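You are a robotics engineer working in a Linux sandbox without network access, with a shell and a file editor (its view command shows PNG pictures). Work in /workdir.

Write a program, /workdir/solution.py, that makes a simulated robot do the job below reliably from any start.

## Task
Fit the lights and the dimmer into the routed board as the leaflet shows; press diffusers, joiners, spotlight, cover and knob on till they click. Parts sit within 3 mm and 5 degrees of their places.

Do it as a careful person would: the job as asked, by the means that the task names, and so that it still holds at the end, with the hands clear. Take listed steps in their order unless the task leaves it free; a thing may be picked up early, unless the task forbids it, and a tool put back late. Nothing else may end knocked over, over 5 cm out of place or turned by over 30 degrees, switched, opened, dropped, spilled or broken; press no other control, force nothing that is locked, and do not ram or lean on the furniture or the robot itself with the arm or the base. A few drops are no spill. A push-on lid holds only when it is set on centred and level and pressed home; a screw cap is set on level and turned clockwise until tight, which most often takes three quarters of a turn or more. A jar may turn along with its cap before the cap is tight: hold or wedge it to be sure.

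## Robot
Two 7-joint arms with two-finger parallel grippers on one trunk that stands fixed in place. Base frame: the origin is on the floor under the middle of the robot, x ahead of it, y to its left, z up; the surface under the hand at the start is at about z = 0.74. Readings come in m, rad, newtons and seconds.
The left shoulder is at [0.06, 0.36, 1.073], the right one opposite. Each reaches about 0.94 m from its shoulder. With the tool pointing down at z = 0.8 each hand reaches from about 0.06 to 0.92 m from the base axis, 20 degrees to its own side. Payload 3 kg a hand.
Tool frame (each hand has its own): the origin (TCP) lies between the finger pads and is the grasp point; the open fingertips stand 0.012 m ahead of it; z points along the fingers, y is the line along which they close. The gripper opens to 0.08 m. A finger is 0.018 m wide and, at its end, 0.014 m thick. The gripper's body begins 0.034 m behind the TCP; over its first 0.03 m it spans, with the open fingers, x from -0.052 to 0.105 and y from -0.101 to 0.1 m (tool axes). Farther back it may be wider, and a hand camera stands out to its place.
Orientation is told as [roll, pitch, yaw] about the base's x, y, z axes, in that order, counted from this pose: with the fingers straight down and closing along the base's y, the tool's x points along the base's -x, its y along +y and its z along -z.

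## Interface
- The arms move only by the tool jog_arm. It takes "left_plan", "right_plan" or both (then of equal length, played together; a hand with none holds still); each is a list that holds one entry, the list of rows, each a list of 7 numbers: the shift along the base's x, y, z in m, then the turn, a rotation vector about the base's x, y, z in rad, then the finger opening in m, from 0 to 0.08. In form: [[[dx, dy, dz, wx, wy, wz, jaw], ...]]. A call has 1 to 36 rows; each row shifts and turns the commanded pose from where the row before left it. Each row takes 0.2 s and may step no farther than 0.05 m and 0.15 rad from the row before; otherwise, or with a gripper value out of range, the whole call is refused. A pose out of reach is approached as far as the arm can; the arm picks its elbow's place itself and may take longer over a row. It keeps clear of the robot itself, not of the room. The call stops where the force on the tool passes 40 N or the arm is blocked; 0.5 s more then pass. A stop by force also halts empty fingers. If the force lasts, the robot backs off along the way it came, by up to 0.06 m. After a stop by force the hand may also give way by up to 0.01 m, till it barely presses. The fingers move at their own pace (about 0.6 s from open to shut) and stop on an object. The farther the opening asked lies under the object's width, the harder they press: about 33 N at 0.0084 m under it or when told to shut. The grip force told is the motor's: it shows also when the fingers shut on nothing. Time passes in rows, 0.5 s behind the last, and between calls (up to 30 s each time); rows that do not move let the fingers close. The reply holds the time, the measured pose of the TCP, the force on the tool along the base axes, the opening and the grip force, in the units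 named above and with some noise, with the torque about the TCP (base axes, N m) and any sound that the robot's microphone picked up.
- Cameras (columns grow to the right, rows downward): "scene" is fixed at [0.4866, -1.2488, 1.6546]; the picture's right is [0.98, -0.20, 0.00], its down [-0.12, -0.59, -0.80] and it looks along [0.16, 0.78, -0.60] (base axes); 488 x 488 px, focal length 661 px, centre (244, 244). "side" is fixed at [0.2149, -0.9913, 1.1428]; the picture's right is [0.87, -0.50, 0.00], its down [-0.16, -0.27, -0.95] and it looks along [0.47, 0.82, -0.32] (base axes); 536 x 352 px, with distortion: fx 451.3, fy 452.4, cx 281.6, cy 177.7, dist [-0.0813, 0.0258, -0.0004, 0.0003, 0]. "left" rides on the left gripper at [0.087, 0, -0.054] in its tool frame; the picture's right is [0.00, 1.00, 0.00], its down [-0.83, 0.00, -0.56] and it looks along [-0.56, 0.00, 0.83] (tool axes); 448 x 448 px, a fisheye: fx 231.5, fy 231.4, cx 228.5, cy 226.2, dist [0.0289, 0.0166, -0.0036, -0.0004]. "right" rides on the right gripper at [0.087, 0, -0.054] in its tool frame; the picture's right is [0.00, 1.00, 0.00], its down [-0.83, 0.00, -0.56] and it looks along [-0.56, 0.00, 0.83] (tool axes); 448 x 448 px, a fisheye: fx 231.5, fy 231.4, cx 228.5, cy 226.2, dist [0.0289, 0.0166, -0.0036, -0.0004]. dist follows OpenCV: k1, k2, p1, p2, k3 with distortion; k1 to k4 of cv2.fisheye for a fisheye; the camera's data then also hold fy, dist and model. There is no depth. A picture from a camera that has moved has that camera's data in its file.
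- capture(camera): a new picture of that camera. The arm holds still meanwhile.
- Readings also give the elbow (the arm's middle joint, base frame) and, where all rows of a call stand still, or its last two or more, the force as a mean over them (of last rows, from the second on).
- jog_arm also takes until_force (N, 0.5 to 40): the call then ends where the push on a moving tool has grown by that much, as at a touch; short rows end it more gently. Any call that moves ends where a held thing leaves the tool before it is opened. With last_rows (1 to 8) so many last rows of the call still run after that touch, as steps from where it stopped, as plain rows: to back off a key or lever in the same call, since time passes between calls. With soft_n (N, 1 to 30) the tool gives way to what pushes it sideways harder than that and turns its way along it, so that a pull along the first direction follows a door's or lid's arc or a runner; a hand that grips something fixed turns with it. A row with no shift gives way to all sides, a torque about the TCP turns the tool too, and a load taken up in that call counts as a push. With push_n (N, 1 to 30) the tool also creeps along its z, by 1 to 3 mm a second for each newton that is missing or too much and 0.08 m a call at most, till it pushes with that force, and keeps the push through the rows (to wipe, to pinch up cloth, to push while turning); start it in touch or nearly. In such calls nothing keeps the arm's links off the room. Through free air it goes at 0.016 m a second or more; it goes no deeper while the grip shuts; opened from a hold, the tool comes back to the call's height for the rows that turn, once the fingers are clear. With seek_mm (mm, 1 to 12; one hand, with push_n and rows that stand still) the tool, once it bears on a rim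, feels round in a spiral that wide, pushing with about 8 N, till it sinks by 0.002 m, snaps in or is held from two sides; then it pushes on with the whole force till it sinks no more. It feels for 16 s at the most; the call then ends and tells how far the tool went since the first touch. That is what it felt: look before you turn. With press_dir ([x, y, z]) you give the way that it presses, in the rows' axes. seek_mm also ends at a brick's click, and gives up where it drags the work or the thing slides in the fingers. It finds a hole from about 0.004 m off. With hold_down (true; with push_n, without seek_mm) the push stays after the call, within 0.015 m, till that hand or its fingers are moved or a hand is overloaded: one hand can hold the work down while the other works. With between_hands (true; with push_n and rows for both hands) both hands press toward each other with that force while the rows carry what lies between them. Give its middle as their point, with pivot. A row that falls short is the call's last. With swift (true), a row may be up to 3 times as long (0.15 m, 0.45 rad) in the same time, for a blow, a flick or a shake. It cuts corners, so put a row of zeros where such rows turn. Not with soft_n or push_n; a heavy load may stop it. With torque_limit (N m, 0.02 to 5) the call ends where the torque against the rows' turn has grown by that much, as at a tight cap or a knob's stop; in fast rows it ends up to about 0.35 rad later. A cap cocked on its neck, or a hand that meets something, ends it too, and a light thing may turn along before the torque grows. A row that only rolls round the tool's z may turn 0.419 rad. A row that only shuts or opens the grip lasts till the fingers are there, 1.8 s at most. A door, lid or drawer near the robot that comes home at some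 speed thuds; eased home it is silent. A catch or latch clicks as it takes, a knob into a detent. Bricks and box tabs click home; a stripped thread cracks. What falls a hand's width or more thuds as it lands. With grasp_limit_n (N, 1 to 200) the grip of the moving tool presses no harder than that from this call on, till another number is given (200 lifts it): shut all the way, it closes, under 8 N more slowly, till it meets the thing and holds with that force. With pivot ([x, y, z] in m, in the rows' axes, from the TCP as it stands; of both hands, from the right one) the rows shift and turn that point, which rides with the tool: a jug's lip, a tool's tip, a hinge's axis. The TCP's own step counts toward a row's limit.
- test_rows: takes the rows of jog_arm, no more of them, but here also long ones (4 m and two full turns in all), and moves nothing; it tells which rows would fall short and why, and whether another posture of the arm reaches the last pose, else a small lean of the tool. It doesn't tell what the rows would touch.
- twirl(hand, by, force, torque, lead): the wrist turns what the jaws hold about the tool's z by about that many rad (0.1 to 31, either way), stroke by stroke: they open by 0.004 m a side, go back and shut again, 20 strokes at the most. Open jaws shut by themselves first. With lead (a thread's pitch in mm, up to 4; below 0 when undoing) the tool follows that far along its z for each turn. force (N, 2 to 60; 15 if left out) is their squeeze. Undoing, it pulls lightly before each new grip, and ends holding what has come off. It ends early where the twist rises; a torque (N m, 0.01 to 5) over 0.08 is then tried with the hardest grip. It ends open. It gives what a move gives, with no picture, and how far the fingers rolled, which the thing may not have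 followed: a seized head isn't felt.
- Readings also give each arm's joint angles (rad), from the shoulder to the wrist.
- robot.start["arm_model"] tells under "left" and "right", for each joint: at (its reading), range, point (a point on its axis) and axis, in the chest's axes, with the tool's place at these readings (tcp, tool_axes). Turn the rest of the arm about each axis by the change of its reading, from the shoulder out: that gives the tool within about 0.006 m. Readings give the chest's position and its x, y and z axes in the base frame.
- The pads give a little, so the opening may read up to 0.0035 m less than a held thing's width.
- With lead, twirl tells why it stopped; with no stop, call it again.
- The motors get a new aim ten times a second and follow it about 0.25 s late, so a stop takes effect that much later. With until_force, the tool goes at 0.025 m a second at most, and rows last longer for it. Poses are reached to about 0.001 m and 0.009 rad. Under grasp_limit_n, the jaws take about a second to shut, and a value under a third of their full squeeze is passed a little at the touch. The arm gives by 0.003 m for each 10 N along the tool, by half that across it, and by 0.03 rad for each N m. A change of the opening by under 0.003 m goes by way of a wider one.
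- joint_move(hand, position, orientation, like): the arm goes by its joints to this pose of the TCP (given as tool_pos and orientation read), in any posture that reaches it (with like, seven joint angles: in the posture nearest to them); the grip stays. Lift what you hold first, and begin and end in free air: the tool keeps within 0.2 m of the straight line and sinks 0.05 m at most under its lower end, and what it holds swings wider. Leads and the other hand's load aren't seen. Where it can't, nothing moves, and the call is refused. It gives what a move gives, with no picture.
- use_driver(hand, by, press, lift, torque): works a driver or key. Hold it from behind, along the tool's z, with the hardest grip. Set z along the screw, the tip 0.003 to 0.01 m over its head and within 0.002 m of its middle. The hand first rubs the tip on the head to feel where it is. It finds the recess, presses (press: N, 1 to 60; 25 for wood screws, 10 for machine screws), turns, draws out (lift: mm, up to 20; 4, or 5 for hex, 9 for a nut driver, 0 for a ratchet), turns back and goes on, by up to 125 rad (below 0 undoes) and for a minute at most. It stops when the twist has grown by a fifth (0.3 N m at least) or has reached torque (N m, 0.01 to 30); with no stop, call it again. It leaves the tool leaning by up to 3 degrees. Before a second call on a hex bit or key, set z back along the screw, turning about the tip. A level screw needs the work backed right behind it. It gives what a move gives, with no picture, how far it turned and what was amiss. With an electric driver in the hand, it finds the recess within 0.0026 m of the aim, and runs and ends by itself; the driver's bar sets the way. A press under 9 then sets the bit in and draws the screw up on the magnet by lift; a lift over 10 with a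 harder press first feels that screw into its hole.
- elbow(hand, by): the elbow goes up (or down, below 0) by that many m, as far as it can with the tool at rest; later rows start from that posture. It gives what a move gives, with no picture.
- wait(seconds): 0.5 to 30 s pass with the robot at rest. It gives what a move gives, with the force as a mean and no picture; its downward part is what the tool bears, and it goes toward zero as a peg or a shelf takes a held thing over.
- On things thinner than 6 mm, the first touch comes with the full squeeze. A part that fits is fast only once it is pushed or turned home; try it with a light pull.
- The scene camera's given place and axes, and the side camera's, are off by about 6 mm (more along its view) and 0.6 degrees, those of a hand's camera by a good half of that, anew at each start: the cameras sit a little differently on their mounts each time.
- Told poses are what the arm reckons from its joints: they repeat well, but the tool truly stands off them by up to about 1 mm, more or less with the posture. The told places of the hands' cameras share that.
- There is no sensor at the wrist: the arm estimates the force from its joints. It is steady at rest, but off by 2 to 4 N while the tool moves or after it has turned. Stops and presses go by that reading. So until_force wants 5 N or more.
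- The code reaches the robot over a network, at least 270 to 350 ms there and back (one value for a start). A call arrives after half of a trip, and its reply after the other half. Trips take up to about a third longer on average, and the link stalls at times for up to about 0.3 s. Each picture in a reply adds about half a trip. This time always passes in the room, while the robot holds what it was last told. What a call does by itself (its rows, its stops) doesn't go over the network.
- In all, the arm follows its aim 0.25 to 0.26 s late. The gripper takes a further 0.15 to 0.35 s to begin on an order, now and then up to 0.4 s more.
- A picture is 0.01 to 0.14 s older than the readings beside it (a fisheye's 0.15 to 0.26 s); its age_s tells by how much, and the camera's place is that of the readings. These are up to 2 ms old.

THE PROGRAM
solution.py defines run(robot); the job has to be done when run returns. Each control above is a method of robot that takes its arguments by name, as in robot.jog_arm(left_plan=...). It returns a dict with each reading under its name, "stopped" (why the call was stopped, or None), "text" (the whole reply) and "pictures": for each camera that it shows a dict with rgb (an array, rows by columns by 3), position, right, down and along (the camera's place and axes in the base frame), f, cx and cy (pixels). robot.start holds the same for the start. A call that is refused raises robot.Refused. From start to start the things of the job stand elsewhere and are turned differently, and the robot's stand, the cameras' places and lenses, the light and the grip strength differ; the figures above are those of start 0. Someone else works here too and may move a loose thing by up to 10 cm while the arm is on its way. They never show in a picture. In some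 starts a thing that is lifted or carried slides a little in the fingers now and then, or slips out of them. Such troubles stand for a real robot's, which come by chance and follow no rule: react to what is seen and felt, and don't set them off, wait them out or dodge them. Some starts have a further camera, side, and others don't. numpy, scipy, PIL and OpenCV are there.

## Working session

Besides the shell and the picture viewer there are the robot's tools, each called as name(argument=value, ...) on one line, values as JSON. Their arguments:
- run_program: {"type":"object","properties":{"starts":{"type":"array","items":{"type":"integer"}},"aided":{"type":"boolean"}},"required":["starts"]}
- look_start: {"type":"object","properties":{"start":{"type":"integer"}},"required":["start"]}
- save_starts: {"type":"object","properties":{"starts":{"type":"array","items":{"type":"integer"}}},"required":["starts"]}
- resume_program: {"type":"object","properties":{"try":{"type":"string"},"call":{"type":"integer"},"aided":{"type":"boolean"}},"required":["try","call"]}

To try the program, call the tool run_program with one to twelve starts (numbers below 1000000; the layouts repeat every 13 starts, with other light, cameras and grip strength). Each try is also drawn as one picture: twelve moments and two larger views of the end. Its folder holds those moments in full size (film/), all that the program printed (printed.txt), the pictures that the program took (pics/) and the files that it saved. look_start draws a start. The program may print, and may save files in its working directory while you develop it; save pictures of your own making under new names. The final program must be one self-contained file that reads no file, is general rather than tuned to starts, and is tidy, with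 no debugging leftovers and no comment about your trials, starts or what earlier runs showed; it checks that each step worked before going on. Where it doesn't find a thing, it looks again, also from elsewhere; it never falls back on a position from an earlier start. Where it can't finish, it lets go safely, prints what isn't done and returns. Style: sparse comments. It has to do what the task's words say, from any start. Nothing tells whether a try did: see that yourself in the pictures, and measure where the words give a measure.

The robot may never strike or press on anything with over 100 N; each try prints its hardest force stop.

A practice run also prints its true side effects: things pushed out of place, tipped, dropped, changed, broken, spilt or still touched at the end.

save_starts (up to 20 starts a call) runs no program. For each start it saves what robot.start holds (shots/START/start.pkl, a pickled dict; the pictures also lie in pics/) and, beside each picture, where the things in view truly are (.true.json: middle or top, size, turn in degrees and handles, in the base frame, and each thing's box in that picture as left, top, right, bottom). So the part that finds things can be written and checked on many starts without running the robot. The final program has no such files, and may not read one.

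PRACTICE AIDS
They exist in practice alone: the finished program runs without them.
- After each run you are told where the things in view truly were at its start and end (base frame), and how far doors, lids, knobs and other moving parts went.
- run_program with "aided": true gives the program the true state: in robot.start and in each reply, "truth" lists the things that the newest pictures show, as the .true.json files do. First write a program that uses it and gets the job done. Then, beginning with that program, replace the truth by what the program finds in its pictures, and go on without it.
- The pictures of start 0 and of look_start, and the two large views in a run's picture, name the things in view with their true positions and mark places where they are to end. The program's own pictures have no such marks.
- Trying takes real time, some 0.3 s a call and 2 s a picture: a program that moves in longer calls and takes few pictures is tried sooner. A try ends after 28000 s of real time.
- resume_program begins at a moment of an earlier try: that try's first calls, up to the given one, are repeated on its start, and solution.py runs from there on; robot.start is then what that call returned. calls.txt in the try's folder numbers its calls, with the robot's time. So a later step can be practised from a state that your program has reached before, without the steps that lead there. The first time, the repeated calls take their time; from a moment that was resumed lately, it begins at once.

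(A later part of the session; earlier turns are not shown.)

```bash
cd /workdir && cat src/d_plan.py
```

```text
# ---------------------------------------------------------------- the arm and hand among the things

def box_points(x, y, z, pitch):
    """Points on the two faces of a box (mm, tool frame) that face down when the hand leans."""
    x, y, z = (np.linspace(low, high, int((high - low) / pitch) + 2) for low, high in (x, y, z))
    return np.r_[corners(x, y, z[-1:]), corners(x[:1], y, z)] * MM


BODY = np.vstack([box_points(*box, 10) for box in (
    ((-19, 19), (-102, 102), (-45, -34)), ((-27, 27), (-104, 104), (-100, -45)), ((-53, -25), (-19, 19), (-93, -47)),
    ((25, 110), (-16, 16), (-90, -42)), ((-48, 48), (-85, 85), (-130, -100)))])
FINGER = np.vstack([box_points((-9, 9), (0, 13.5), (-7, 12), 4), box_points((-10, 10), (8, 19), (-14, -12), 6),
                    box_points((-11, 11), (6, 26), (-34, -22), 6)])
MAX_STRETCH, TWIST_MIDDLE, TWIST_SPAN = 0.712, -0.785, 2.74
LEANS = np.array([0, 10, 20, 30, 40]) * DEG
ROOMS = np.array([0, 2, 3.5, 5.5, 8]) * MM


def finger_points(gap):
    one = FINGER + [0, gap / 2, 0]
    return np.r_[one, one * [1, -1, 1]]


def tool_at(position, heading, lean):
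    """Tool poses. heading: the side that the camera is on; lean: how far the fingers swing toward that side."""
    heading, lean = np.broadcast_arrays(heading, lean, np.asarray(position)[..., 0])[:2]
    c, s, up, out = np.cos(heading), np.sin(heading), np.cos(lean), np.sin(lean)
    tools = np.tile(np.eye(4), heading.shape + (1, 1))
    for column, axis in enumerate(([c * up, s * up, out], [s, -c, 0 * c], [c * out, s * out, -up])):
        tools[..., :3, column] = np.stack(axis, -1)
    tools[..., :3, 3] = position
    return tools


def heading_of(tool):
    return np.arctan2(tool[0, 1], -tool[1, 1])


def tip_drop(lean):
    """How far the lowest corner of a fingertip lies under the TCP."""
    return 0.012 * np.cos(lean) + 0.009 * abs(np.sin(lean))


def fingertips_on(point, heading, lean):
    """Tool poses whose fingertips bear on the point."""
    tools = tool_at(point, heading, lean)
    edge = np.multiply.outer(np.where(np.asarray(lean) > 0.03, -0.009, 0), [1, 0, 0]) + [0, 0, 0.012]
    tools[..., :3, 3] -= np.einsum("...ij,...j->...i", tools[..., :3, :3], edge)
    return tools


class Reach:
    """What a tool pose asks of one arm; side is 1 for the left arm and -1 for the right."""

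    def __init__(self, shoulder, side):
        self.shoulder, self.side = np.array(shoulder), side

    def posture(self, tools):
        """The distance from shoulder to wrist, and the angles of the last two joints."""
        x, y, z = np.einsum("...i,...ij->j...", tools[..., :3, 3] - self.shoulder, tools[..., :3, :3])
        along, across = z - 0.207, np.hypot(x, y) - 0.088
        stretch = np.hypot(along, across)
        forearm = np.arccos(np.clip((0.0476 + stretch ** 2) / (0.7856 * stretch), -1, 1)) + 0.211
        twist = wrap(self.side * np.arctan2(-y, -x) - TWIST_MIDDLE) + TWIST_MIDDLE
        return stretch, np.arctan2(across, along) - forearm, twist

    def strain(self, tools):
        """0 for easy poses, 1 at the limit of what is planned with, more beyond it."""
        stretch, bend, twist = self.posture(tools)
        return np.maximum.reduce([(stretch - MAX_STRETCH) / 0.04 + 1, (0.25 - bend) / 0.55,
                                  (abs(twist - TWIST_MIDDLE) - TWIST_SPAN) / 0.3 + 1, 0 * bend])


MAP = Grid((0.3, -0.9), (1.2, 0.8), MM)


def paint(image, points, value):
    outline = cv2.convexHull(((points[:, 1::-1] - MAP.low[::-1]) / MAP.cell * 16).round().astype(np.int32))
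    cv2.fillConvexPoly(image, outline, float(value), shift=4)


class Terrain:
    """Height map of everything on the table; the hand's body keeps a wider berth than its fingers."""

    def __init__(self, height):
        self.height = height
        self.wide = cv2.dilate(height, np.ones((13, 13), np.uint8)) + 0.004

    def sink(self, tools, points, wide=False):
        """How far the tools would have to rise for the points to clear it."""
        world = points @ tools[..., :3, :3].swapaxes(-1, -2) + tools[..., None, :3, 3]
        return ((self.wide if wide else self.height)[MAP.index(world)] - world[..., 2]).max(-1)

    def room(self, tools, width):
        """How far each finger can open from a part of that width; below 0 if the hand doesn't fit at all."""
        room, fits = np.full(len(tools), -1.0), np.flatnonzero(self.sink(tools, BODY, True) < 0)
        for extra in ROOMS:
            fits = fits[self.sink(tools[fits], finger_points(width + 2 * extra)) < -0.0005]
            room[fits] = extra
        return room


class Grips:
    """All ways to hold a part at one pose: cost by arm, by hold (lean and offset) and by heading."""

    def __init__(self, part, pose, reaches, terrain=None, least_room=0.0):
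        shape = part.shape
        shares = (0, -0.1, 0.1) if shape.period < np.pi else (0, -0.1, 0.1, -0.22, 0.22)
        lean, share = corners(LEANS, shares).T[:, :, None]
        heading = yaw_of(pose) + np.arange(0, 2 * np.pi - 0.01, shape.period or 15 * DEG)
        offset = share * (shape.length if shape.period else 0.03)
        position = np.stack(np.broadcast_arrays(offset * np.cos(heading), offset * np.sin(heading),
                                                part.tip + tip_drop(lean)), -1)
        self.pose, self.tools = pose, tool_at(pose[:3, 3] + position, heading, lean)
        strain = np.array([reach.strain(self.tools) for reach in reaches])
        self.twist = np.array([reach.posture(self.tools)[2] for reach in reaches])
        self.cost = np.where(strain > 1, np.inf, strain ** 2) + ((lean / DEG - 15) / 40) ** 2 + abs(share) * 2
        self.room = np.full(self.tools.shape[:2], ROOMS[-1])
        if terrain:
            useful = np.isfinite(self.cost).any(0)
            self.room[useful] = terrain.room(self.tools[useful], shape.width)
            self.cost += np.where(self.room < least_room, np.inf, (1 - self.room / ROOMS[-1]) ** 2 * 1.5)


@dataclass
class Move:
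    """One arm takes a part from one tool pose to another: kind is "fit", "set down" or "drag"."""
    cost: float
    kind: str = ""
    part: object = None
    arm: int = 0
    start: object = None
    end: object = None
    end_gap: float = 0.0


NO_MOVE = Move(np.inf)


def cheapest(moves):
    return min(moves, key=lambda move: move.cost, default=NO_MOVE)


def link(kind, part, first, second):
    """The best carry between two sets of grips."""
    cost = first.cost[..., None] + second.cost[..., None, :] + 0.2 * abs(first.twist[..., None] - second.twist[..., None, :])
    arm, hold, i, j = best = np.unravel_index(cost.argmin(), cost.shape)
    return Move(cost[best] + 2, kind, part, arm, first.tools[hold, i], second.tools[hold, j],
                part.shape.width + 2 * second.room[hold, j])


def route(reach, start, twist, goal, terrain, gap, load=None):
    """Waypoints up, across and down; they swing toward the shoulder where reach or tall things ask for it."""
    def bearing(tool):
        return np.arctan2(*(tool[:3, 3] - reach.shoulder)[1::-1])

    expected = bearing(goal) - bearing(start) + reach.side * (reach.posture(goal)[2] - twist)
    swing = expected + wrap(heading_of(goal) - heading_of(start) - expected)
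    tilt = rotvec(turn(-swing * UP) @ goal[:3, :3] @ start[:3, :3].T)
    shift = goal[:3, 3] - start[:3, 3]
    shares = np.linspace(0, 1, int(max(norm(shift) / 0.012, abs(swing) / 0.07, norm(tilt) / 0.04)) + 2)
    line = np.array([frame(start[:3, 3] + t * shift, turn(t * swing * UP) @ turn(t * tilt) @ start[:3, :3]) for t in shares])
    pulls = np.arange(-4, 25) * 0.01
    tools = np.repeat(line[:, None], len(pulls), 1)
    tools[..., :2, 3] += unit(reach.shoulder[:2] - line[:, None, :2, 3]) * pulls[:, None]
    low = finger_points(gap)[::3] if load is None else np.r_[finger_points(gap)[::3], load]
    lowest = (tools[..., 2, :3] @ low.T).min(-1) + tools[..., 2, 3]
    rise = np.maximum.reduce([terrain.sink(tools, BODY, True) + 0.003, terrain.sink(tools, low, True) + 0.004,
                              TABLE + 0.043 - lowest])
    needed = tools[..., 2, 3] + rise
    tools[..., 2, 3] += rise.clip(0)
    strain = reach.strain(tools)
    cost = 0.3 * strain ** 2 + 30 * (strain - 0.9).clip(0) + 30 * (lowest + rise - TABLE - 0.06).clip(0) * (rise > 0) + abs(pulls)
    jump = abs(pulls[:, None] - pulls) / 0.01
    jump = np.where(jump < 2.5, 0.03 * jump ** 2, np.inf)
    total, back = np.where(pulls == 0, 0, np.inf), []
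    for row in cost[1:]:
        back.append((total + jump).argmin(1))
        total = (total + jump).min(1) + row
    picks = [4]
    for previous in back[::-1]:
        picks.insert(0, previous[picks[0]])
    steps = np.arange(len(shares))
    path, needed = tools[steps, picks], needed[steps, picks]
    ridge = np.minimum(np.maximum.accumulate(needed), np.maximum.accumulate(needed[::-1])[::-1])
    path[:, 2, 3] = np.maximum(line[:, 2, 3], maximum_filter1d(ridge, 9))
    return [path[0], *path[:-1:2], path[-1], path[-1], goal]


# ---------------------------------------------------------------- the state of the table, and what to do next

RIMS = [(flat(0, -0.0815, 0), 0.057), (flat(0, 0.0949, 0, np.pi), 0.0302),
        (flat(0.1524, 0, 0, np.pi / 2), 0.0352), (flat(-0.1524, 0.012, 0, -np.pi / 2), 0.0352)]


class Scene:
    def __init__(self, reaches):
        self.reaches, self.parts, self.board = reaches, make_parts(), None
        self.fixed = np.full(MAP.size, TABLE, np.float32)
        self.table = np.ones(MAP.size, bool)

    def add_leaflet(self, foot):
        back, side = ((MAP.points() - foot[:2, 3]) @ foot[:2, :2]).transpose(2, 0, 1)
        sheet = (abs(side) < 0.215) & (back > -0.004)
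        self.fixed[sheet] = TABLE + np.minimum(0.004 + (back[sheet] + 0.004) * 2.2, 0.28)

    def known(self, without=()):
        return [part for part in self.parts if part.pose is not None and part not in without]

    def bodies(self, without=()):
        return [apply(part.pose, solid.hull) for part in self.known(without) for solid in part.shape.solids]

    def rides(self, part):
        return part.seated or rest_height(self.board, part.centre) > TABLE

    def move_board(self, board):
        for part in self.known():
            if self.rides(part):
                part.pose = board @ inv(self.board) @ part.pose
        self.board = board

    def terrain(self, without=(), added=()):
        height = self.fixed.copy()
        if self.board is not None:
            paint(height, apply(self.board, BOARD.hull), TABLE + BOARD.height)
            for pocket in POCKETS:
                paint(height, apply(self.board, pocket_outline(*pocket)), TABLE + 0.014)
        for points in sorted([*self.bodies(without), *added], key=lambda points: points[:, 2].max()):
            paint(height, points, points[:, 2].max())
        return Terrain(height)

    def grips(self, part, pose, terrain):
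        return Grips(part, pose, self.reaches, terrain, ROOMS[2])

    def seat_grips(self, part, terrain, board=None):
        seat = (self.board if board is None else board) @ part.seat
        return Grips(part, shifted(seat, UP * part.let_go), self.reaches, terrain, ROOMS[1])

    def elbow_room(self, terrain, keep_out=()):
        """Distance to the nearest step, edge or thing, wherever a part could be set down."""
        height = terrain.height
        even = cv2.morphologyEx(height, cv2.MORPH_GRADIENT, np.ones((3, 3), np.uint8)) < 1e-4
        free = even & ((abs(height - TABLE) < 1e-4) & self.table | (abs(height - TABLE - BOARD.height) < 1e-4))
        free = free.astype(np.uint8)
        for points in keep_out:
            paint(free, points, 0)
        return cv2.distanceTransform(free, cv2.DIST_L2, 3) * MAP.cell

    def spots(self, part, terrain, keep_out):
        """Free places for the part, as (cost, pose): the best of each patch of the table."""
        shape, space = part.shape, self.elbow_room(terrain, keep_out)
        outline = np.r_[loop(shape.body.size, 0)[:, :3], [[0, 0, 0]]]
        centres = corners(np.arange(0.57, 0.86, 0.008), self.board[1, 3] + np.arange(-0.45, 0.46, 0.008), (0,))
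        patches = {}
        for yaw in yaw_of(self.board) + (np.arange(0, shape.period - 0.01, 30 * DEG) if shape.period else np.zeros(1)):
            clearance = space[MAP.index(centres[:, None] + apply(flat(0, 0, 0, yaw), outline))].min(1)
            for centre, clear in zip(centres[clearance > 0.009], clearance[clearance > 0.009]):
                height = rest_height(self.board, centre)
                cost = 2 * ramp(clear, 0.035, 0.009) ** 2 + 0.8 * (height > TABLE) + norm(centre[:2] - part.centre[:2])
                key = (*(centre[:2] // 0.05), yaw)
                if cost < patches.get(key, (np.inf,))[0]:
                    patches[key] = cost, flat(*centre[:2], height, yaw)
        return list(patches.values())

    def set_down(self, part, terrain, here, onward, keep_out=()):
        """The best move to a free place; onward prices the rest of the way from the grips there."""
        def by_way_of(cost, pose, terrain):
            there = self.grips(part, pose, terrain)
            move = link("set down", part, here, there)
            move.cost += cost + onward(there)
            return move

        if not np.isfinite(here.cost).any():
            return NO_MOVE
        hopes = sorted(((by_way_of(*spot, None).cost, k, spot) for k, spot in enumerate(self.spots(part, terrain, keep_out))))
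        best = NO_MOVE
        for hope, _, spot in hopes[:60]:
            if hope < best.cost:
                best = cheapest([best, by_way_of(*spot, terrain)])
        return best

    def drag(self, part, terrain, onward):
        """Pulls a part that can't be gripped to where it can, with both fingertips or one of them on its top."""
        shape, best = part.shape, NO_MOVE
        outline = apply(part.pose, loop(np.add(shape.body.size, 6), 0)[:, :3])
        blocked = terrain.height > part.pose[2, 3] + 0.002
        for (arm, reach), finger in itertools.product(enumerate(self.reaches), (0, -1, 1)):
            bearing, gap = np.arctan2(*(part.centre - reach.shoulder)[1::-1]), 0.078 * abs(finger)
            heading, lean = corners(bearing + np.arange(-45, 46, 15) * DEG, np.array([20, 30, 40]) * DEG).T
            tools = fingertips_on(apply(part.pose, UP * shape.height), heading, lean)
            tools[:, :3, 3] += tools[:, :3, 1] * finger * (gap / 2 + 0.007)
            tools[:, :3, 3] -= np.cross(UP, tools[:, :3, 1]) * 0.012 * (shape.period == np.pi / 2)
            for direction in bearing + np.arange(75, 290, 15) * DEG:
                strain = np.zeros(len(tools))
                for length in np.arange(0, 0.2, 0.015):
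                    shift = length * np.array([np.cos(direction), np.sin(direction), 0])
                    moved, pose = tools + frame(shift) - np.eye(4), shifted(part.pose, shift)
                    strain = np.maximum(strain, reach.strain(moved))
                    free = np.flatnonzero(strain < 1.1)
                    strain[free] += 9 * (np.maximum(terrain.sink(moved[free], BODY, True),
                                                    terrain.sink(moved[free], finger_points(gap)[::2], True)) > 0)
                    if strain.min() > 1.1 or length and (blocked[MAP.index(outline + shift)].any()
                                                         or not self.table[MAP.index(pose[:3, 3])]):
                        break
                    cost, k = 3 + abs(finger) + strain.min() + 5 * length, strain.argmin()
                    if length and cost + onward(self.grips(part, pose, None)) < best.cost:
                        cost += onward(self.grips(part, pose, terrain))
                        best = cheapest([best, Move(cost, "drag", part, arm, tools[k], moved[k], gap)])
        return best

    def toward_seat(self, part, without=()):
        """The first move on the best way to the part's seat."""
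        terrain = self.terrain([part, *without])
        here, seat = self.grips(part, part.pose, terrain), self.seat_grips(part, terrain)
        if not np.isfinite(seat.cost).any():
            return NO_MOVE

        def direct(grips):
            return link("fit", part, grips, seat).cost

        best = link("fit", part, here, seat)
        if best.cost > 5.5:
            best = cheapest([best, self.set_down(part, terrain, here, direct)])
        if not np.isfinite(best.cost):
            best = self.drag(part, terrain, lambda grips: min(direct(grips), 7 + 2 * grips.cost.min()))
        return best

    def out_of_the_way(self, part, keep_out, board=None):
        terrain = self.terrain([part])
        here, seat = self.grips(part, part.pose, terrain), self.seat_grips(part, None, board)

        def onward(grips):
            return min(link("fit", part, grips, seat).cost, 7 + grips.cost.min())

        best = self.set_down(part, terrain, here, onward, keep_out)
        return best if np.isfinite(best.cost) else self.drag(part, terrain, onward)

    def next_move(self, part):
        """A move for the part itself or, failing that, for a loose part that is in its way."""
        twins = [other for other in self.known() if other.shape is part.shape and not other.seated]
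        moves = {}
        for twin in twins:
            part.pose, twin.pose = twin.pose, part.pose
            moves[twin] = self.toward_seat(part)
            part.pose, twin.pose = twin.pose, part.pose
        twin = min(twins, key=lambda other: moves[other].cost)
        part.pose, twin.pose, move = twin.pose, part.pose, moves[twin]
        if np.isfinite(move.cost):
            return move
        sites = [part.hull, apply(self.board @ part.seat, part.shape.hull)]
        loose = sorted((other for other in self.known([part]) if not other.seated),
                       key=lambda other: min(distance(other.hull, site) for site in sites))
        for blockers in [[other] for other in loose[:4]] + [loose[:count] for count in (2, 3, 4)]:
            freed = self.toward_seat(part, blockers)
            if np.isfinite(freed.cost):
                way = np.r_[part.hull, part.hull + (freed.end - freed.start)[:3, 3] * (freed.kind == "drag")]
                keep_out = [grown(way, 0.02), grown(sites[1], 0.02)] + [other.hull for other in blockers]
                move = cheapest(self.out_of_the_way(other, keep_out) for other in blockers)
                if np.isfinite(move.cost):
                    break
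        return move

    def work_place(self):
        """Where to pull the board so that all its places are within easy reach."""
        board, costs = self.board, {}
        edge = MAP.low[0] + MAP.cell * self.table[:, MAP.index(board[:3, 3])[1]].argmax()
        margin = apply(board, BOARD.hull)[:, 0].min() - edge
        for pull in [0.0, *np.arange(0.025, min(margin + 0.068, 0.135), 0.015)]:
            goal = shifted(board, [-pull, 0, 0])
            costs[pull] = 10 * pull + 2 * (pull > 0) + 40 * max(0, pull - margin - 0.015) + 2.5 * len(self.in_the_way(goal))
            self.board, done = goal, []
            for part in self.parts:
                cost = self.seat_grips(part, self.terrain(self.parts, done)).cost.min((1, 2))
                nearer = int(part.shape.period != np.pi if part.pose is None else part.pose[1, 3] < 0)
                costs[pull] += min(2 * cost[nearer], 2 * cost.min() + 3, 50)
                done += [apply(goal @ part.seat, solid.hull) for solid in part.shape.solids]
            self.board = board
        return shifted(board, [-min(costs, key=costs.get), 0, 0])

    def swept(self, goal):
        return np.r_[apply(self.board, BOARD.hull), apply(goal, BOARD.hull)]

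    def in_the_way(self, goal):
        if norm(goal - self.board) < 1e-6:
            return []
        return [part for part in self.known() if not self.rides(part) and distance(part.hull, self.swept(goal)) < 0.005]
```

```bash
cd /workdir && cat src/e_arm.py src/z_dev.py build.py
```

```text
# ---------------------------------------------------------------- driving an arm

class Arm:
    def __init__(self, robot, name):
        start = robot.start
        self.robot, self.name, self.side = robot, name, 1 if name == "left" else -1
        shoulder = np.array(start["arm_model"][name]["point"][0]) @ start["chest axes"] + start["chest position"]
        self.reach = Reach(shoulder, self.side)
        self.heard = []
        self.read(start)
        self.aim, self.jaw, self.parked = self.tool, 0.08, False
        self.mount = Mount(inv(self.tool) @ camera_frame(start["pictures"][name]))

    def read(self, reply):
        rotation = Rotation.from_euler("xyz", reply[f"{self.name}_orientation"]).as_matrix() @ np.diag([-1, 1, -1])
        self.tool = frame(reply[f"{self.name}_tool_pos"], rotation)
        self.gap, self.force = reply[f"{self.name}_finger_gap"], np.array(reply[f"{self.name}_ft_force"])
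        self.joints = reply[f"{self.name}_joint angles"]
        self.heard += [line for line in reply["text"].splitlines() if line.startswith("heard")]
        log_reply(self, reply)  # DEV

    def follow(self, poses, jaw=None, speed=0.15, rest=0, **options):
        """Moves through the poses and then stands still for some rows; False if the call was stopped."""
        self.jaw = float(np.clip(self.jaw if jaw is None else jaw, 0, 0.08))
        rows = []
        for before, after in zip([self.aim, *poses], poses):
            step = np.r_[after[:3, 3] - before[:3, 3], rotvec(after[:3, :3] @ before[:3, :3].T)]
            count = int(max(norm(step[:3]) / (speed * 0.2), norm(step[3:]) / 0.145)) + 1
            rows += [[*(step / count).tolist(), self.jaw]] * count
        rows += [[0.0] * 6 + [self.jaw]] * rest
        self.parked = False
        for first in range(0, len(rows), 36):
            reply = self.robot.jog_arm(**{f"{self.name}_plan": [rows[first:first + 36]]}, **options)
            self.read(reply)
            if reply["stopped"]:
                self.aim = self.tool
                return False
        self.aim = poses[-1] if len(poses) else self.aim
        return True

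    def grip(self, jaw):
        self.follow([], jaw, rest=1)

    def miss(self, pose):
        return norm(pose[:3, 3] - self.tool[:3, 3]), norm(rotvec(pose[:3, :3] @ self.tool[:3, :3].T))

    def nudge(self, pose, **options):
        """Moves on from where the joints say the tool is, which makes up for the arm's small misses."""
        self.aim = self.tool
        return self.follow([pose], **{"speed": 0.03, "rest": 1} | options)

    def raised(self, height):
        """The aim, put that far over where the tool is."""
        return shifted(self.aim, UP * (self.tool[2, 3] + height - self.aim[2, 3]))

    def wiggle(self, radius, twist):
        """Circles round the aim, so that what bears on a rim finds its hole."""
        angles = np.arange(17) * np.pi / 6
        poses = [frame(self.aim[:3, 3] + radius * np.array([np.cos(a), np.sin(a), 0]),
                       turn(UP * twist * np.sin(2.25 * a)) @ self.aim[:3, :3]) for a in angles]
        self.follow([*poses, self.aim], rest=1)

    def look(self):
        self.picture = self.robot.capture(camera=self.name)  # DEV
        return log_view(self, View(self.picture["pictures"][self.name], self.mount, self.tool, self.gap))  # DEV
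        return View(self.robot.capture(camera=self.name)["pictures"][self.name], self.mount, self.tool, self.gap)


import pickle, sys
np.set_printoptions(suppress=True, precision=2, linewidth=200)
LOG = dict(views=[], hand=[], t=0, truth=None)
def P(*a): print("%6.1f" % LOG["t"], *a)
def log_reply(arm, reply):
    LOG["t"] = reply["time"]
    extra = [l[:160] for l in reply["text"].split("\n") if l and not l.startswith(("left", "right", "time", "chest", "stops so far"))]
    if reply["stopped"] or extra: P("   [%s] %s %s" % (arm.name, reply["stopped"] or "", extra), arm.tool[:3, 3].round(3).tolist(), "F", arm.force)
def log_view(arm, view):
    pic = dict(arm.picture["pictures"][arm.name]); pic["rgb"] = cv2.imencode(".png", np.asarray(pic["rgb"], np.uint8))[1]
    LOG["truth"] = arm.picture.get("truth")
    view.index = len(LOG["views"])
    LOG["views"].append(dict(pic=pic, tool=arm.tool, hand=arm.name, gap=arm.gap, told=arm.mount.told, true=arm.mount.true, truth=LOG["truth"], t=LOG["t"]))
    return view
def vs_truth(name, pose):
    ts = [t for t in LOG["truth"] or [] if t["name"].endswith(name)]
    if not ts: return ""
    t = min(ts, key=lambda t: norm(pose[:2, 3] - t["centre"][:2]))
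    return "truth d %s z %.3f tilt %s" % (((pose[:2, 3] - t["centre"][:2]) * 1e3).round(1), t["foot_top_z"][0], t["tilt"])
def log_fit(tag, part, fit, q):
    name = part.name if part else "board"
    P("  v%d %s %s q %.2f seen %.2f at %s yaw %.1f" % (len(LOG["views"]) - 1, tag, name, q, fit.seen, fit.pose[:3, 3].round(4).tolist(), yaw_of(fit.pose) / DEG), vs_truth(name, fit.pose))
def rel(a, b, axes):
    R = axes[:3, :3]
    return np.r_[(b[:3, 3] - a[:3, 3]) @ R * 1e3, rotvec(b[:3, :3] @ a[:3, :3].T) @ R / DEG].round(1)
def log_hand(part, view, hold, same, slid):
    axes = flat(0, 0, 0, heading_of(view.tool)); p = view.tool @ hold
    LOG["hand"].append((view.index, part.name, hold))
    P("  v%d hand same %.2f %s slid %.2f %s" % (view.index, same.support, rel(p, same.pose, axes), slid.support, rel(p, slid.pose, axes)), vs_truth(part.name, p))
def log_step(tag, arm, aim, free):
    P("   ", tag, "off", rel(aim, arm.tool, flat(0, 0, 0, heading_of(aim))), "Fz %.1f" % (arm.force[2] - free), arm.force, "gap %.4f" % arm.gap)
def log_seat(part, fit, board):
    P("  seat", part.name, "q %.2f" % fit.support, rel(board @ part.seat, fit.pose, board @ part.seat), vs_truth(part.name, fit.pose))
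def log_move(job, m):
    f = lambda t: "(%.3f %.3f h%.0f)" % (t[0, 3], t[1, 3], heading_of(t) / DEG); r = job.arms[m.arm].reach
    P("== %s %s %s c%.1f lean %.0f %s>%s strain %.2f %.2f" % (m.kind, m.part.name, "LR"[m.arm], m.cost, np.arccos(-m.start[2, 2]) / DEG, f(m.start), f(m.end), r.strain(m.start), r.strain(m.end)))
def log_survey(job):
    print(); P("survey", [p.name for p in job.scene.parts if p.pose is None])
def log_dump(): pickle.dump(LOG, open("log.pkl", "wb"))
def log_lost(arm, part):
    arm.look(); P("LOST", part.name, "at", arm.tool[:3, 3].round(3).tolist(), [(t["centre"], t["foot_top_z"], t["tilt"]) for t in LOG["truth"] or [] if t["name"].endswith(part.name)])
import glob,sys
final=len(sys.argv)>1
s=''.join(open(f).read() for f in sorted(glob.glob('/workdir/src/*.py')) if not(final and 'z_dev' in f))
if final: s=''.join(l for l in s.splitlines(True) if '# DEV' not in l)
compile(s,'solution.py','exec'); open('/workdir/solution.py','w').write(s); print(len(s.splitlines()),'lines')
```

```bash
cd /workdir && cat src/f_job.py
```

```text
# ---------------------------------------------------------------- the job

# x, distance to the arm's side of the board, z, heading (left arm) and lean
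SURVEY = [(0.68, 0.33, 0.94, 180, 0), (0.73, 0.04, 0.92, 180, 0), (0.73, 0.06, 0.88, 90, 5),
          (0.72, 0.03, 0.90, 0, 20), (0.66, 0.28, 0.92, 0, 15), (0.80, 0.33, 0.92, 0, 25)]
OVERVIEW = Grid((0.45, -0.75), (1.1, 0.65), 0.002)
HOVER = 0.04


def levelled(pose, z):
    return flat(*pose[:2, 3], z, yaw_of(pose))


class Job:
    def __init__(self, robot):
        self.robot = robot
        self.arms = [Arm(robot, "left"), Arm(robot, "right")]
        self.scene = Scene([arm.reach for arm in self.arms])
        self.open = np.ones(OVERVIEW.size, np.float32)

    # moving about

    def travel(self, arm, goal, jaw=None, part=None, hold=None):
        """Takes the hand, and the part that it holds, over everything to the goal."""
        for other in self.arms:
            if other is not arm and not other.parked:
                self.park(other)
        return self.fly(arm, goal, jaw, part, hold)

    def fly(self, arm, goal, jaw=None, part=None, hold=None):
        load = apply(hold, part.shape.skin) if part else None
        path = route(arm.reach, arm.aim, arm.joints[6], goal, self.scene.terrain([part]), max(arm.gap, jaw or 0), load)
        if not arm.follow(path, jaw, rest=1):
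            return False
        if arm.miss(goal) > (0.004, 0):
            print("fell short", arm.name, arm.miss(goal), arm.joints)  # DEV
            arm.aim = arm.tool
            return False
        return True

    def park(self, arm):
        self.fly(arm, tool_at((0.5, 0.45 * arm.side, 1.0), np.pi, 0))
        arm.parked = True

    # looking

    def survey(self):
        """Finds the board, calibrates both hand cameras on it and maps the table."""
        scene = self.scene
        views = [View(self.robot.start["pictures"][arm.name], arm.mount, arm.tool, arm.gap) for arm in self.arms]
        board = find_board(views)
        for arm, y in zip(self.arms * 2, (0.02, -0.05, 0.2, -0.25)):
            if board is None:
                self.travel(arm, tool_at((0.72, y, 0.94), np.pi, 0))
                board = find_board([arm.look()])
        if board is None:
            return False
        views = []
        for arm in self.arms:
            own = []
            for x, aside, z, heading, lean in SURVEY:
                self.travel(arm, tool_at((x, board[1, 3] + aside * arm.side, z), heading * DEG * arm.side, lean * DEG))
                own.append(arm.look())
            board = calibrate(arm.mount, own, board)
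            if board is None:
                return False
            views += own
        scene.board = levelled(board, TABLE)
        maps = colour_maps(views, OVERVIEW, scene.board)
        table, cells = table_top(maps, OVERVIEW, scene.board), OVERVIEW.index(MAP.points())
        red = cv2.morphologyEx((maps["red"] > 0.5).astype(np.uint8), cv2.MORPH_OPEN, disc(0.012, OVERVIEW))
        scene.fixed[cv2.dilate(red, disc(0.015, OVERVIEW))[cells] > 0] = TABLE + 0.11
        leaflet = find_leaflet(maps, OVERVIEW, scene.board)
        scene.add_leaflet(flat(scene.board[0, 3] + 0.16, scene.board[1, 3], TABLE) if leaflet is None else leaflet)
        scene.table = table[cells]
        self.open = cv2.dilate(table.astype(np.uint8), disc(0.02, OVERVIEW)) * (scene.fixed < TABLE + 0.001)[MAP.index(OVERVIEW.points())]
        maps["open"] *= self.open * ~OVERVIEW.footprint(apply(scene.board, BOARD.hull), 0.004)
        find_parts(scene.parts, views, maps, OVERVIEW, scene.board)
        return True

    def confirm(self, part, views, doubt=3):
        """Refines a loose part's place, or forgets it if the views show that it isn't there."""
        bodies = self.scene.bodies([part])
        fit = fit_shape(part.shape, part.pose, views, standing(part.shape, doubt), bodies)
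        quality = fit.support * likeness(part, fit.pose, views, bodies)
        log_fit("confirm", part, fit, quality)  # DEV
        if fit.seen > 0.35:
            part.last, part.pose = part.centre, levelled(fit.pose, part.pose[2, 3]) if quality > 0.36 else None

    def vantage(self, point, height, arms):
        """The easiest arm and tool pose from which a hand camera looks down at the point."""
        tools = tool_at(point, *corners(np.arange(24) * 15 * DEG, LEANS).T)
        sight = tools[:, :3, :3] @ [-0.33, 0, 0.944]
        tools[:, :3, 3] -= sight * height + tools[:, :3, :3] @ arms[0].mount.told[:3, 3]
        terrain = self.scene.terrain()
        blocked = np.maximum(terrain.sink(tools, BODY, True), terrain.sink(tools, finger_points(0.08), True)) > -0.01
        costs = [3 * arm.reach.strain(tools) ** 4 + 10 * sight[:, 2] + 100 * blocked + 0.5 * arm.parked
                 + 0.1 * abs(arm.reach.posture(tools)[2] - arm.joints[6]) for arm in arms]
        arm, best = np.unravel_index(np.argmin(costs), np.shape(costs))
        return arms[arm], tools[best]

    def look_at(self, point, height=0.22):
        arm, tool = self.vantage(point, height, self.arms)
        self.travel(arm, tool, 0.08)
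        return arm.look()

    def search(self, part):
        """Looks for a part, first where it was last, then all over the table."""
        scene, views = self.scene, []
        points = corners((0.64, 0.82), scene.board[1, 3] + np.array([-0.45, -0.28, 0, 0.24, 0.38]), (TABLE,))
        last = points[8 if part.shape.period == np.pi else 1] if part.last is None else part.last
        for point in [last, *sorted(points, key=lambda point: norm(point - last))]:
            views = views[-3:] + [self.look_at(np.r_[point[:2], TABLE])]
            for other in scene.known():
                if not other.seated and norm(other.centre - point) < 0.15:
                    self.confirm(other, views[-1:])
            bodies = scene.bodies()
            maps = colour_maps(views, OVERVIEW, scene.board, bodies)
            maps["open"] *= self.open
            find_parts([other for other in scene.parts if other.pose is None], views, maps, OVERVIEW, scene.board, bodies)
            if part.pose is not None:
                return True
        return False

    def board_in(self, view, doubt, bodies=()):
        """The board as this view shows it, with the small errors of the arm's reckoning in it."""
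        scene = self.scene
        fit = fit_shape(BOARD, scene.board, [view], (doubt, doubt, 0.6, 0.25, 0.25, 0.4 * doubt),
                        [*scene.bodies(), *bodies], search=(12, 6) if doubt > 2 else (6,))
        log_fit("board", None, fit, fit.support)  # DEV
        if fit.support < 0.45:
            return None
        scene.move_board(levelled(fit.pose, TABLE))
        return fit.pose

    # handling

    def approach(self, arm, move):
        """Goes over the part and has a close look; gives the move's start pose for where the part truly is."""
        part, before = move.part, move.part.pose
        if not self.travel(arm, shifted(move.start, UP * HOVER), part.shape.width + 0.02):
            return None
        view = arm.look()
        for other in self.scene.known():
            if not other.seated and distance(other.hull, apply(before, part.shape.hull)) < 0.035:
                self.confirm(other, [view])
        if part.pose is None or norm(part.pose[:3, 3] - before[:3, 3]) > 0.008:
            return None
        return part.pose @ inv(before) @ move.start

    def pick(self, arm, move):
        """Grips the part and gives its pose in the tool frame."""
        part, tool = move.part, self.approach(arm, move)
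        if tool is None:
            return None
        room = self.scene.terrain([part]).room(tool[None], part.shape.width)[0]
        if room < ROOMS[1]:
            return None
        opening = part.shape.width + 2 * max(room - 0.0015, 0.0015)
        if arm.follow([shifted(tool, UP * 0.025), tool], opening, speed=0.025, until_force=10):
            arm.grip(0)
            if -0.004 < arm.gap - part.shape.width < 0.002:
                view = arm.look()
                fit = fit_shape(part.shape, part.pose, [view], standing(part.shape, 1), self.scene.bodies([part]), search=(6,))
                log_fit("gripped", part, fit, fit.support)  # DEV
                return inv(view.tool) @ (fit.pose if fit.support > 0.4 else part.pose)
        self.release(arm, opening)
        part.last, part.pose = part.centre, None
        return None

    def holds(self, arm, part):
        if abs(arm.gap - part.shape.width) < 0.005:
            return True
        log_lost(arm, part)  # DEV
        part.last, part.pose = arm.tool[:3, 3], None
        return False

    def in_hand(self, part, hold, view):
        """The part's pose in the tool frame; between flat pads it can only slide along them and pitch."""
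        axes = flat(0, 0, 0, heading_of(view.tool))
        same = fit_shape(part.shape, view.tool @ hold, [view], (0.6, 0.15, 0.4, 0.1, 0.5, 0.15), axes=axes, search=(3,))
        slid = fit_shape(part.shape, view.tool @ hold, [view], (4, 0.2, 4, 0.1, 6, 0.2), axes=axes, search=(20, 8, 4))
        log_hand(part, view, hold, same, slid)  # DEV
        return inv(view.tool) @ (slid if slid.support > same.support + 0.04 else same).pose

    def aligned(self, part, hold, tool, place):
        """The tool pose, turned as little as possible, that puts the held part at the place."""
        now = tool @ hold
        change = yaw_of(now) - yaw_of(place)
        change -= wrap(change, part.shape.period) if part.shape.period else 0
        return place @ flat(0, 0, 0, change) @ inv(hold)

    def release(self, arm, gap):
        eased = arm.raised(-0.0003)
        arm.follow([eased] if eased[2, 3] > arm.aim[2, 3] + 0.001 else [], speed=0.04)
        arm.follow([arm.aim, shifted(arm.aim, UP * 0.015), shifted(arm.aim, UP * HOVER)], gap, speed=0.08)

    def carry(self, move):
        arm, part = self.arms[move.arm], move.part
        hold = self.pick(arm, move)
        if hold is None:
            return
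        place = move.end @ inv(move.start) @ move.source
        gap = max(move.end_gap - 0.003, part.shape.width + 0.003)
        above = part.depth - part.let_go + 0.012 if move.kind == "fit" else 0.012
        part.last, part.pose = part.centre, None
        for _ in range(3):
            if self.travel(arm, shifted(move.end, UP * above), None, part, hold) or not self.holds(arm, part):
                break
        if not self.holds(arm, part):
            return
        if move.kind == "fit":
            self.insert(arm, part, hold, gap)
        else:
            self.set_down(arm, part, hold, place, gap)

    def set_down(self, arm, part, hold, place, gap):
        hold = self.in_hand(part, hold, arm.look())
        tool = self.aligned(part, hold, arm.tool, place)
        arm.follow([shifted(tool, UP * 0.01), shifted(tool, UP * 0.0005)], speed=0.025, until_force=8)
        part.pose = levelled(arm.tool @ hold, place[2, 3])
        self.release(arm, gap)
        self.confirm(part, [arm.look()])

    def line_up(self, arm, part, hold):
        """Brings the held part just over its seat; gives the hold and the tool pose at which it is home."""
        for _ in range(3):
            view = arm.look()
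            hold = self.in_hand(part, hold, view)
            board = self.board_in(view, 1.5, [apply(view.tool @ hold, solid.hull) for solid in part.shape.solids])
            tool = self.aligned(part, hold, arm.tool, (self.scene.board if board is None else board) @ part.seat)
            if norm((tool - arm.tool)[:2, 3]) < 0.004 and arm.miss(tool)[1] < 2 * DEG:
                break
            arm.nudge(shifted(tool, UP * (part.depth + 0.012)))
        for height in (0.008, 0.005, 0.002):
            arm.nudge(shifted(tool, UP * (part.depth + height)))
            log_step("over", arm, tool, arm.force[2])  # DEV
        return hold, tool

    def sink_to(self, arm, part, goal, slack):
        """Bears down lightly toward the goal, and feels round if the tool stays above it."""
        free = arm.force[2]  # DEV
        arm.nudge(goal, speed=0.015, rest=2)
        for radius in (0.0012, 0.0022, None):
            log_step("sink %s" % radius, arm, goal, free)  # DEV
            if arm.tool[2, 3] - goal[2, 3] < slack or arm.heard:
                return True
            if radius:
                arm.wiggle(radius, 0.3 * radius / part.shape.length * (part.shape.period > 0))
        return False

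    def press(self, arm, part, home, free):
        """Presses harder step by step until the part clicks."""
        for below in np.arange(0.002, 0.022, 0.003):
            if any("snap" in sound for sound in arm.heard) or arm.force[2] - free > 22:
                break
            arm.follow([shifted(home, -UP * below)], speed=0.02, rest=2)
            log_step("press", arm, home, free)  # DEV
        return any("snap" in sound for sound in arm.heard)

    def insert(self, arm, part, hold, gap):
        scene = self.scene
        for _ in range(3):
            hold, tool = self.line_up(arm, part, hold)
            if not self.holds(arm, part):
                return
            free = arm.force[2]
            arm.heard.clear()
            if self.sink_to(arm, part, shifted(tool, UP * (part.depth - 0.004)), 0.001):
                break
            arm.follow([arm.raised(0.012)], speed=0.04)
        if part.clicks:
            clicked = self.press(arm, part, tool, free)
        else:
            arm.follow([shifted(tool, UP * part.let_go)], speed=0.015)
        self.release(arm, gap)
        part.pose, part.seated = scene.board @ part.seat, True
        if not part.clicks or not clicked:
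            self.touch(arm, part)
        view = arm.look()
        board = self.board_in(view, 1.5)
        board = scene.board if board is None else board
        fit = fit_shape(part.shape, board @ part.seat, [view], (0.6, 0.6, 0.3, 0.1, 0.1, 0.6), scene.bodies([part, part.base]), search=(5,))
        log_seat(part, fit, board)  # DEV
        for other in scene.parts:
            if other.base is part:
                other.seat = levelled(inv(board) @ fit.pose, other.seat[2, 3])

    def touch(self, arm, part):
        """Feels with shut fingertips whether the part is down in its seat, and helps it home."""
        heading, lean = heading_of(arm.tool), np.arccos(-arm.tool[2, 2].clip(-1, 1))
        top = apply(part.pose, UP * part.shape.hull[:, 2].max())
        tool = fingertips_on(top, heading, lean)
        arm.follow([shifted(tool, UP * 0.025), shifted(tool, UP * 0.012)], 0, speed=0.04, rest=1)
        free = arm.force[2]
        arm.heard.clear()
        down = self.sink_to(arm, part, shifted(tool, -UP * 0.0025), 0.0042)
        if part.clicks:
            down = self.press(arm, part, tool, free)
        arm.follow([arm.raised(0.015), arm.raised(HOVER)], speed=0.06)
        arm.grip(0.06)
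        return down

    def drag(self, move):
        arm, part = self.arms[move.arm], move.part
        tool = self.approach(arm, move)
        if tool is None:
            return
        arm.follow([shifted(tool, UP * 0.008)], move.end_gap, rest=4)
        free, shift = arm.force[2], (move.end - move.start)[:3, 3]
        for below in np.arange(0.002, 0.016, 0.002):
            arm.follow([shifted(tool, -UP * below)], speed=0.02, rest=2)
            log_step("drag", arm, tool, free)  # DEV
            if arm.force[2] - free > 4:
                break
        start = arm.tool
        arm.follow([shifted(arm.aim, shift)], speed=0.05, rest=2)
        log_step("dragged", arm, shifted(tool, shift), free)  # DEV
        part.pose = shifted(part.pose, (arm.tool - start)[:3, 3] * [1, 1, 0])
        arm.follow([arm.raised(HOVER)], speed=0.06)
        arm.grip(0.08)
        self.confirm(part, [arm.look()], 6)

    def perform(self, move):
        log_move(self, move)  # DEV
        move.source = move.part.pose
        (self.drag if move.kind == "drag" else self.carry)(move)

    def fit(self, part):
        for _ in range(10):
            if part.pose is None and not self.search(part):
                return False
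            move = self.scene.next_move(part)
            if not np.isfinite(move.cost):
                return False
            self.perform(move)
            if part.seated:
                return True
        return False

    # the board

    def pull_board(self, goal):
        """Pinches the near rim of the board and slides it to the goal."""
        scene = self.scene
        place, width = min(RIMS, key=lambda rim: (scene.board @ rim[0])[0, 3])
        rim = Part("rim", Shape([Prism((20, width / MM), 0, 24)], [loop(20, 0)]), (), place, 0, 0.0165)
        rim.shape.period = np.pi
        terrain = scene.terrain()
        here = Grips(rim, scene.board @ place, scene.reaches, None)
        move = link("pull", rim, here, Grips(rim, goal @ place, scene.reaches, None))
        arm = self.arms[move.arm]
        end = goal @ inv(scene.board) @ move.start
        self.travel(arm, shifted(move.start, UP * HOVER), width + 0.006)
        before = scene.board
        self.board_in(arm.look(), 3)
        tool = scene.board @ inv(before) @ move.start
        if arm.follow([shifted(tool, UP * 0.02), tool], speed=0.025, until_force=10):
            arm.grip(0)
            print("rim gap", arm.gap, width)  # DEV
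            start = arm.tool
            arm.follow([end], speed=0.05, rest=1)
            log_step("pulled", arm, end, 0)  # DEV
            scene.move_board(levelled(arm.tool @ inv(start) @ scene.board, TABLE))
        self.release(arm, width + 0.005)
        self.board_in(arm.look(), 4)

    def bring_board(self):
        scene = self.scene
        goal = scene.work_place()
        print("board", scene.board[:2, 3], "to", goal[:2, 3])  # DEV
        for _ in range(10):
            blockers = scene.in_the_way(goal)
            if not blockers:
                break
            move = cheapest(scene.out_of_the_way(part, [apply(goal, BOARD.hull)], goal) for part in blockers)
            if not np.isfinite(move.cost):
                return
            self.perform(move)
            if move.part.pose is None:
                self.search(move.part)
        if norm(goal[:2, 3] - scene.board[:2, 3]) > 0.01:
            self.pull_board(goal)

    def return_board(self, home):
        """Pushes the board back with both fingertips on its near edge."""
        scene = self.scene
        if norm(home[:2, 3] - scene.board[:2, 3]) < 0.015:
            return
        yaw = wrap(yaw_of(scene.board), np.pi / 2)
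        ahead = flat(0, 0, 0, yaw)[:3, 0]
        back = (apply(scene.board, BOARD.hull) - scene.board[:3, 3]) @ ahead
        shift = home[:3, 3] - scene.board[:3, 3]
        tool = tool_at(scene.board[:3, 3] + ahead * (back.min() - 0.011) + UP * 0.02, yaw + np.pi, 0)
        arm = min(self.arms, key=lambda arm: arm.reach.strain(shifted(tool, shift)) + 0.01 * arm.parked)
        self.travel(arm, shifted(tool, UP * HOVER - ahead * 0.008), 0.08)
        if arm.follow([shifted(tool, -ahead * 0.008)], speed=0.025, until_force=10):
            start = arm.tool
            arm.follow([tool, shifted(tool, shift)], speed=0.04, until_force=20)
            log_step("pushed", arm, shifted(tool, shift), 0)  # DEV
            scene.move_board(shifted(scene.board, (arm.tool - start)[:3, 3] * [1, 1, 0] - ahead * 0.01))
            arm.follow([shifted(arm.aim, -ahead * 0.008)])
        arm.follow([arm.raised(HOVER + 0.02)])

    def work(self):
        if not self.survey():
            return
        log_survey(self)  # DEV
        home = self.scene.board
        for part in self.scene.parts:
            if part.pose is None:
                self.search(part)
        self.bring_board()
        for part in self.scene.parts:
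            if not self.fit(part):
                print("not fitted:", part.name)
        self.return_board(home)
        for arm in self.arms:
            self.park(arm)


def run(robot):
    try:  # DEV
        Job(robot).work()  # DEV
    finally:  # DEV
        log_dump()  # DEV
```

```bash
cd /workdir && python build.py
```

```text
1610 lines
```

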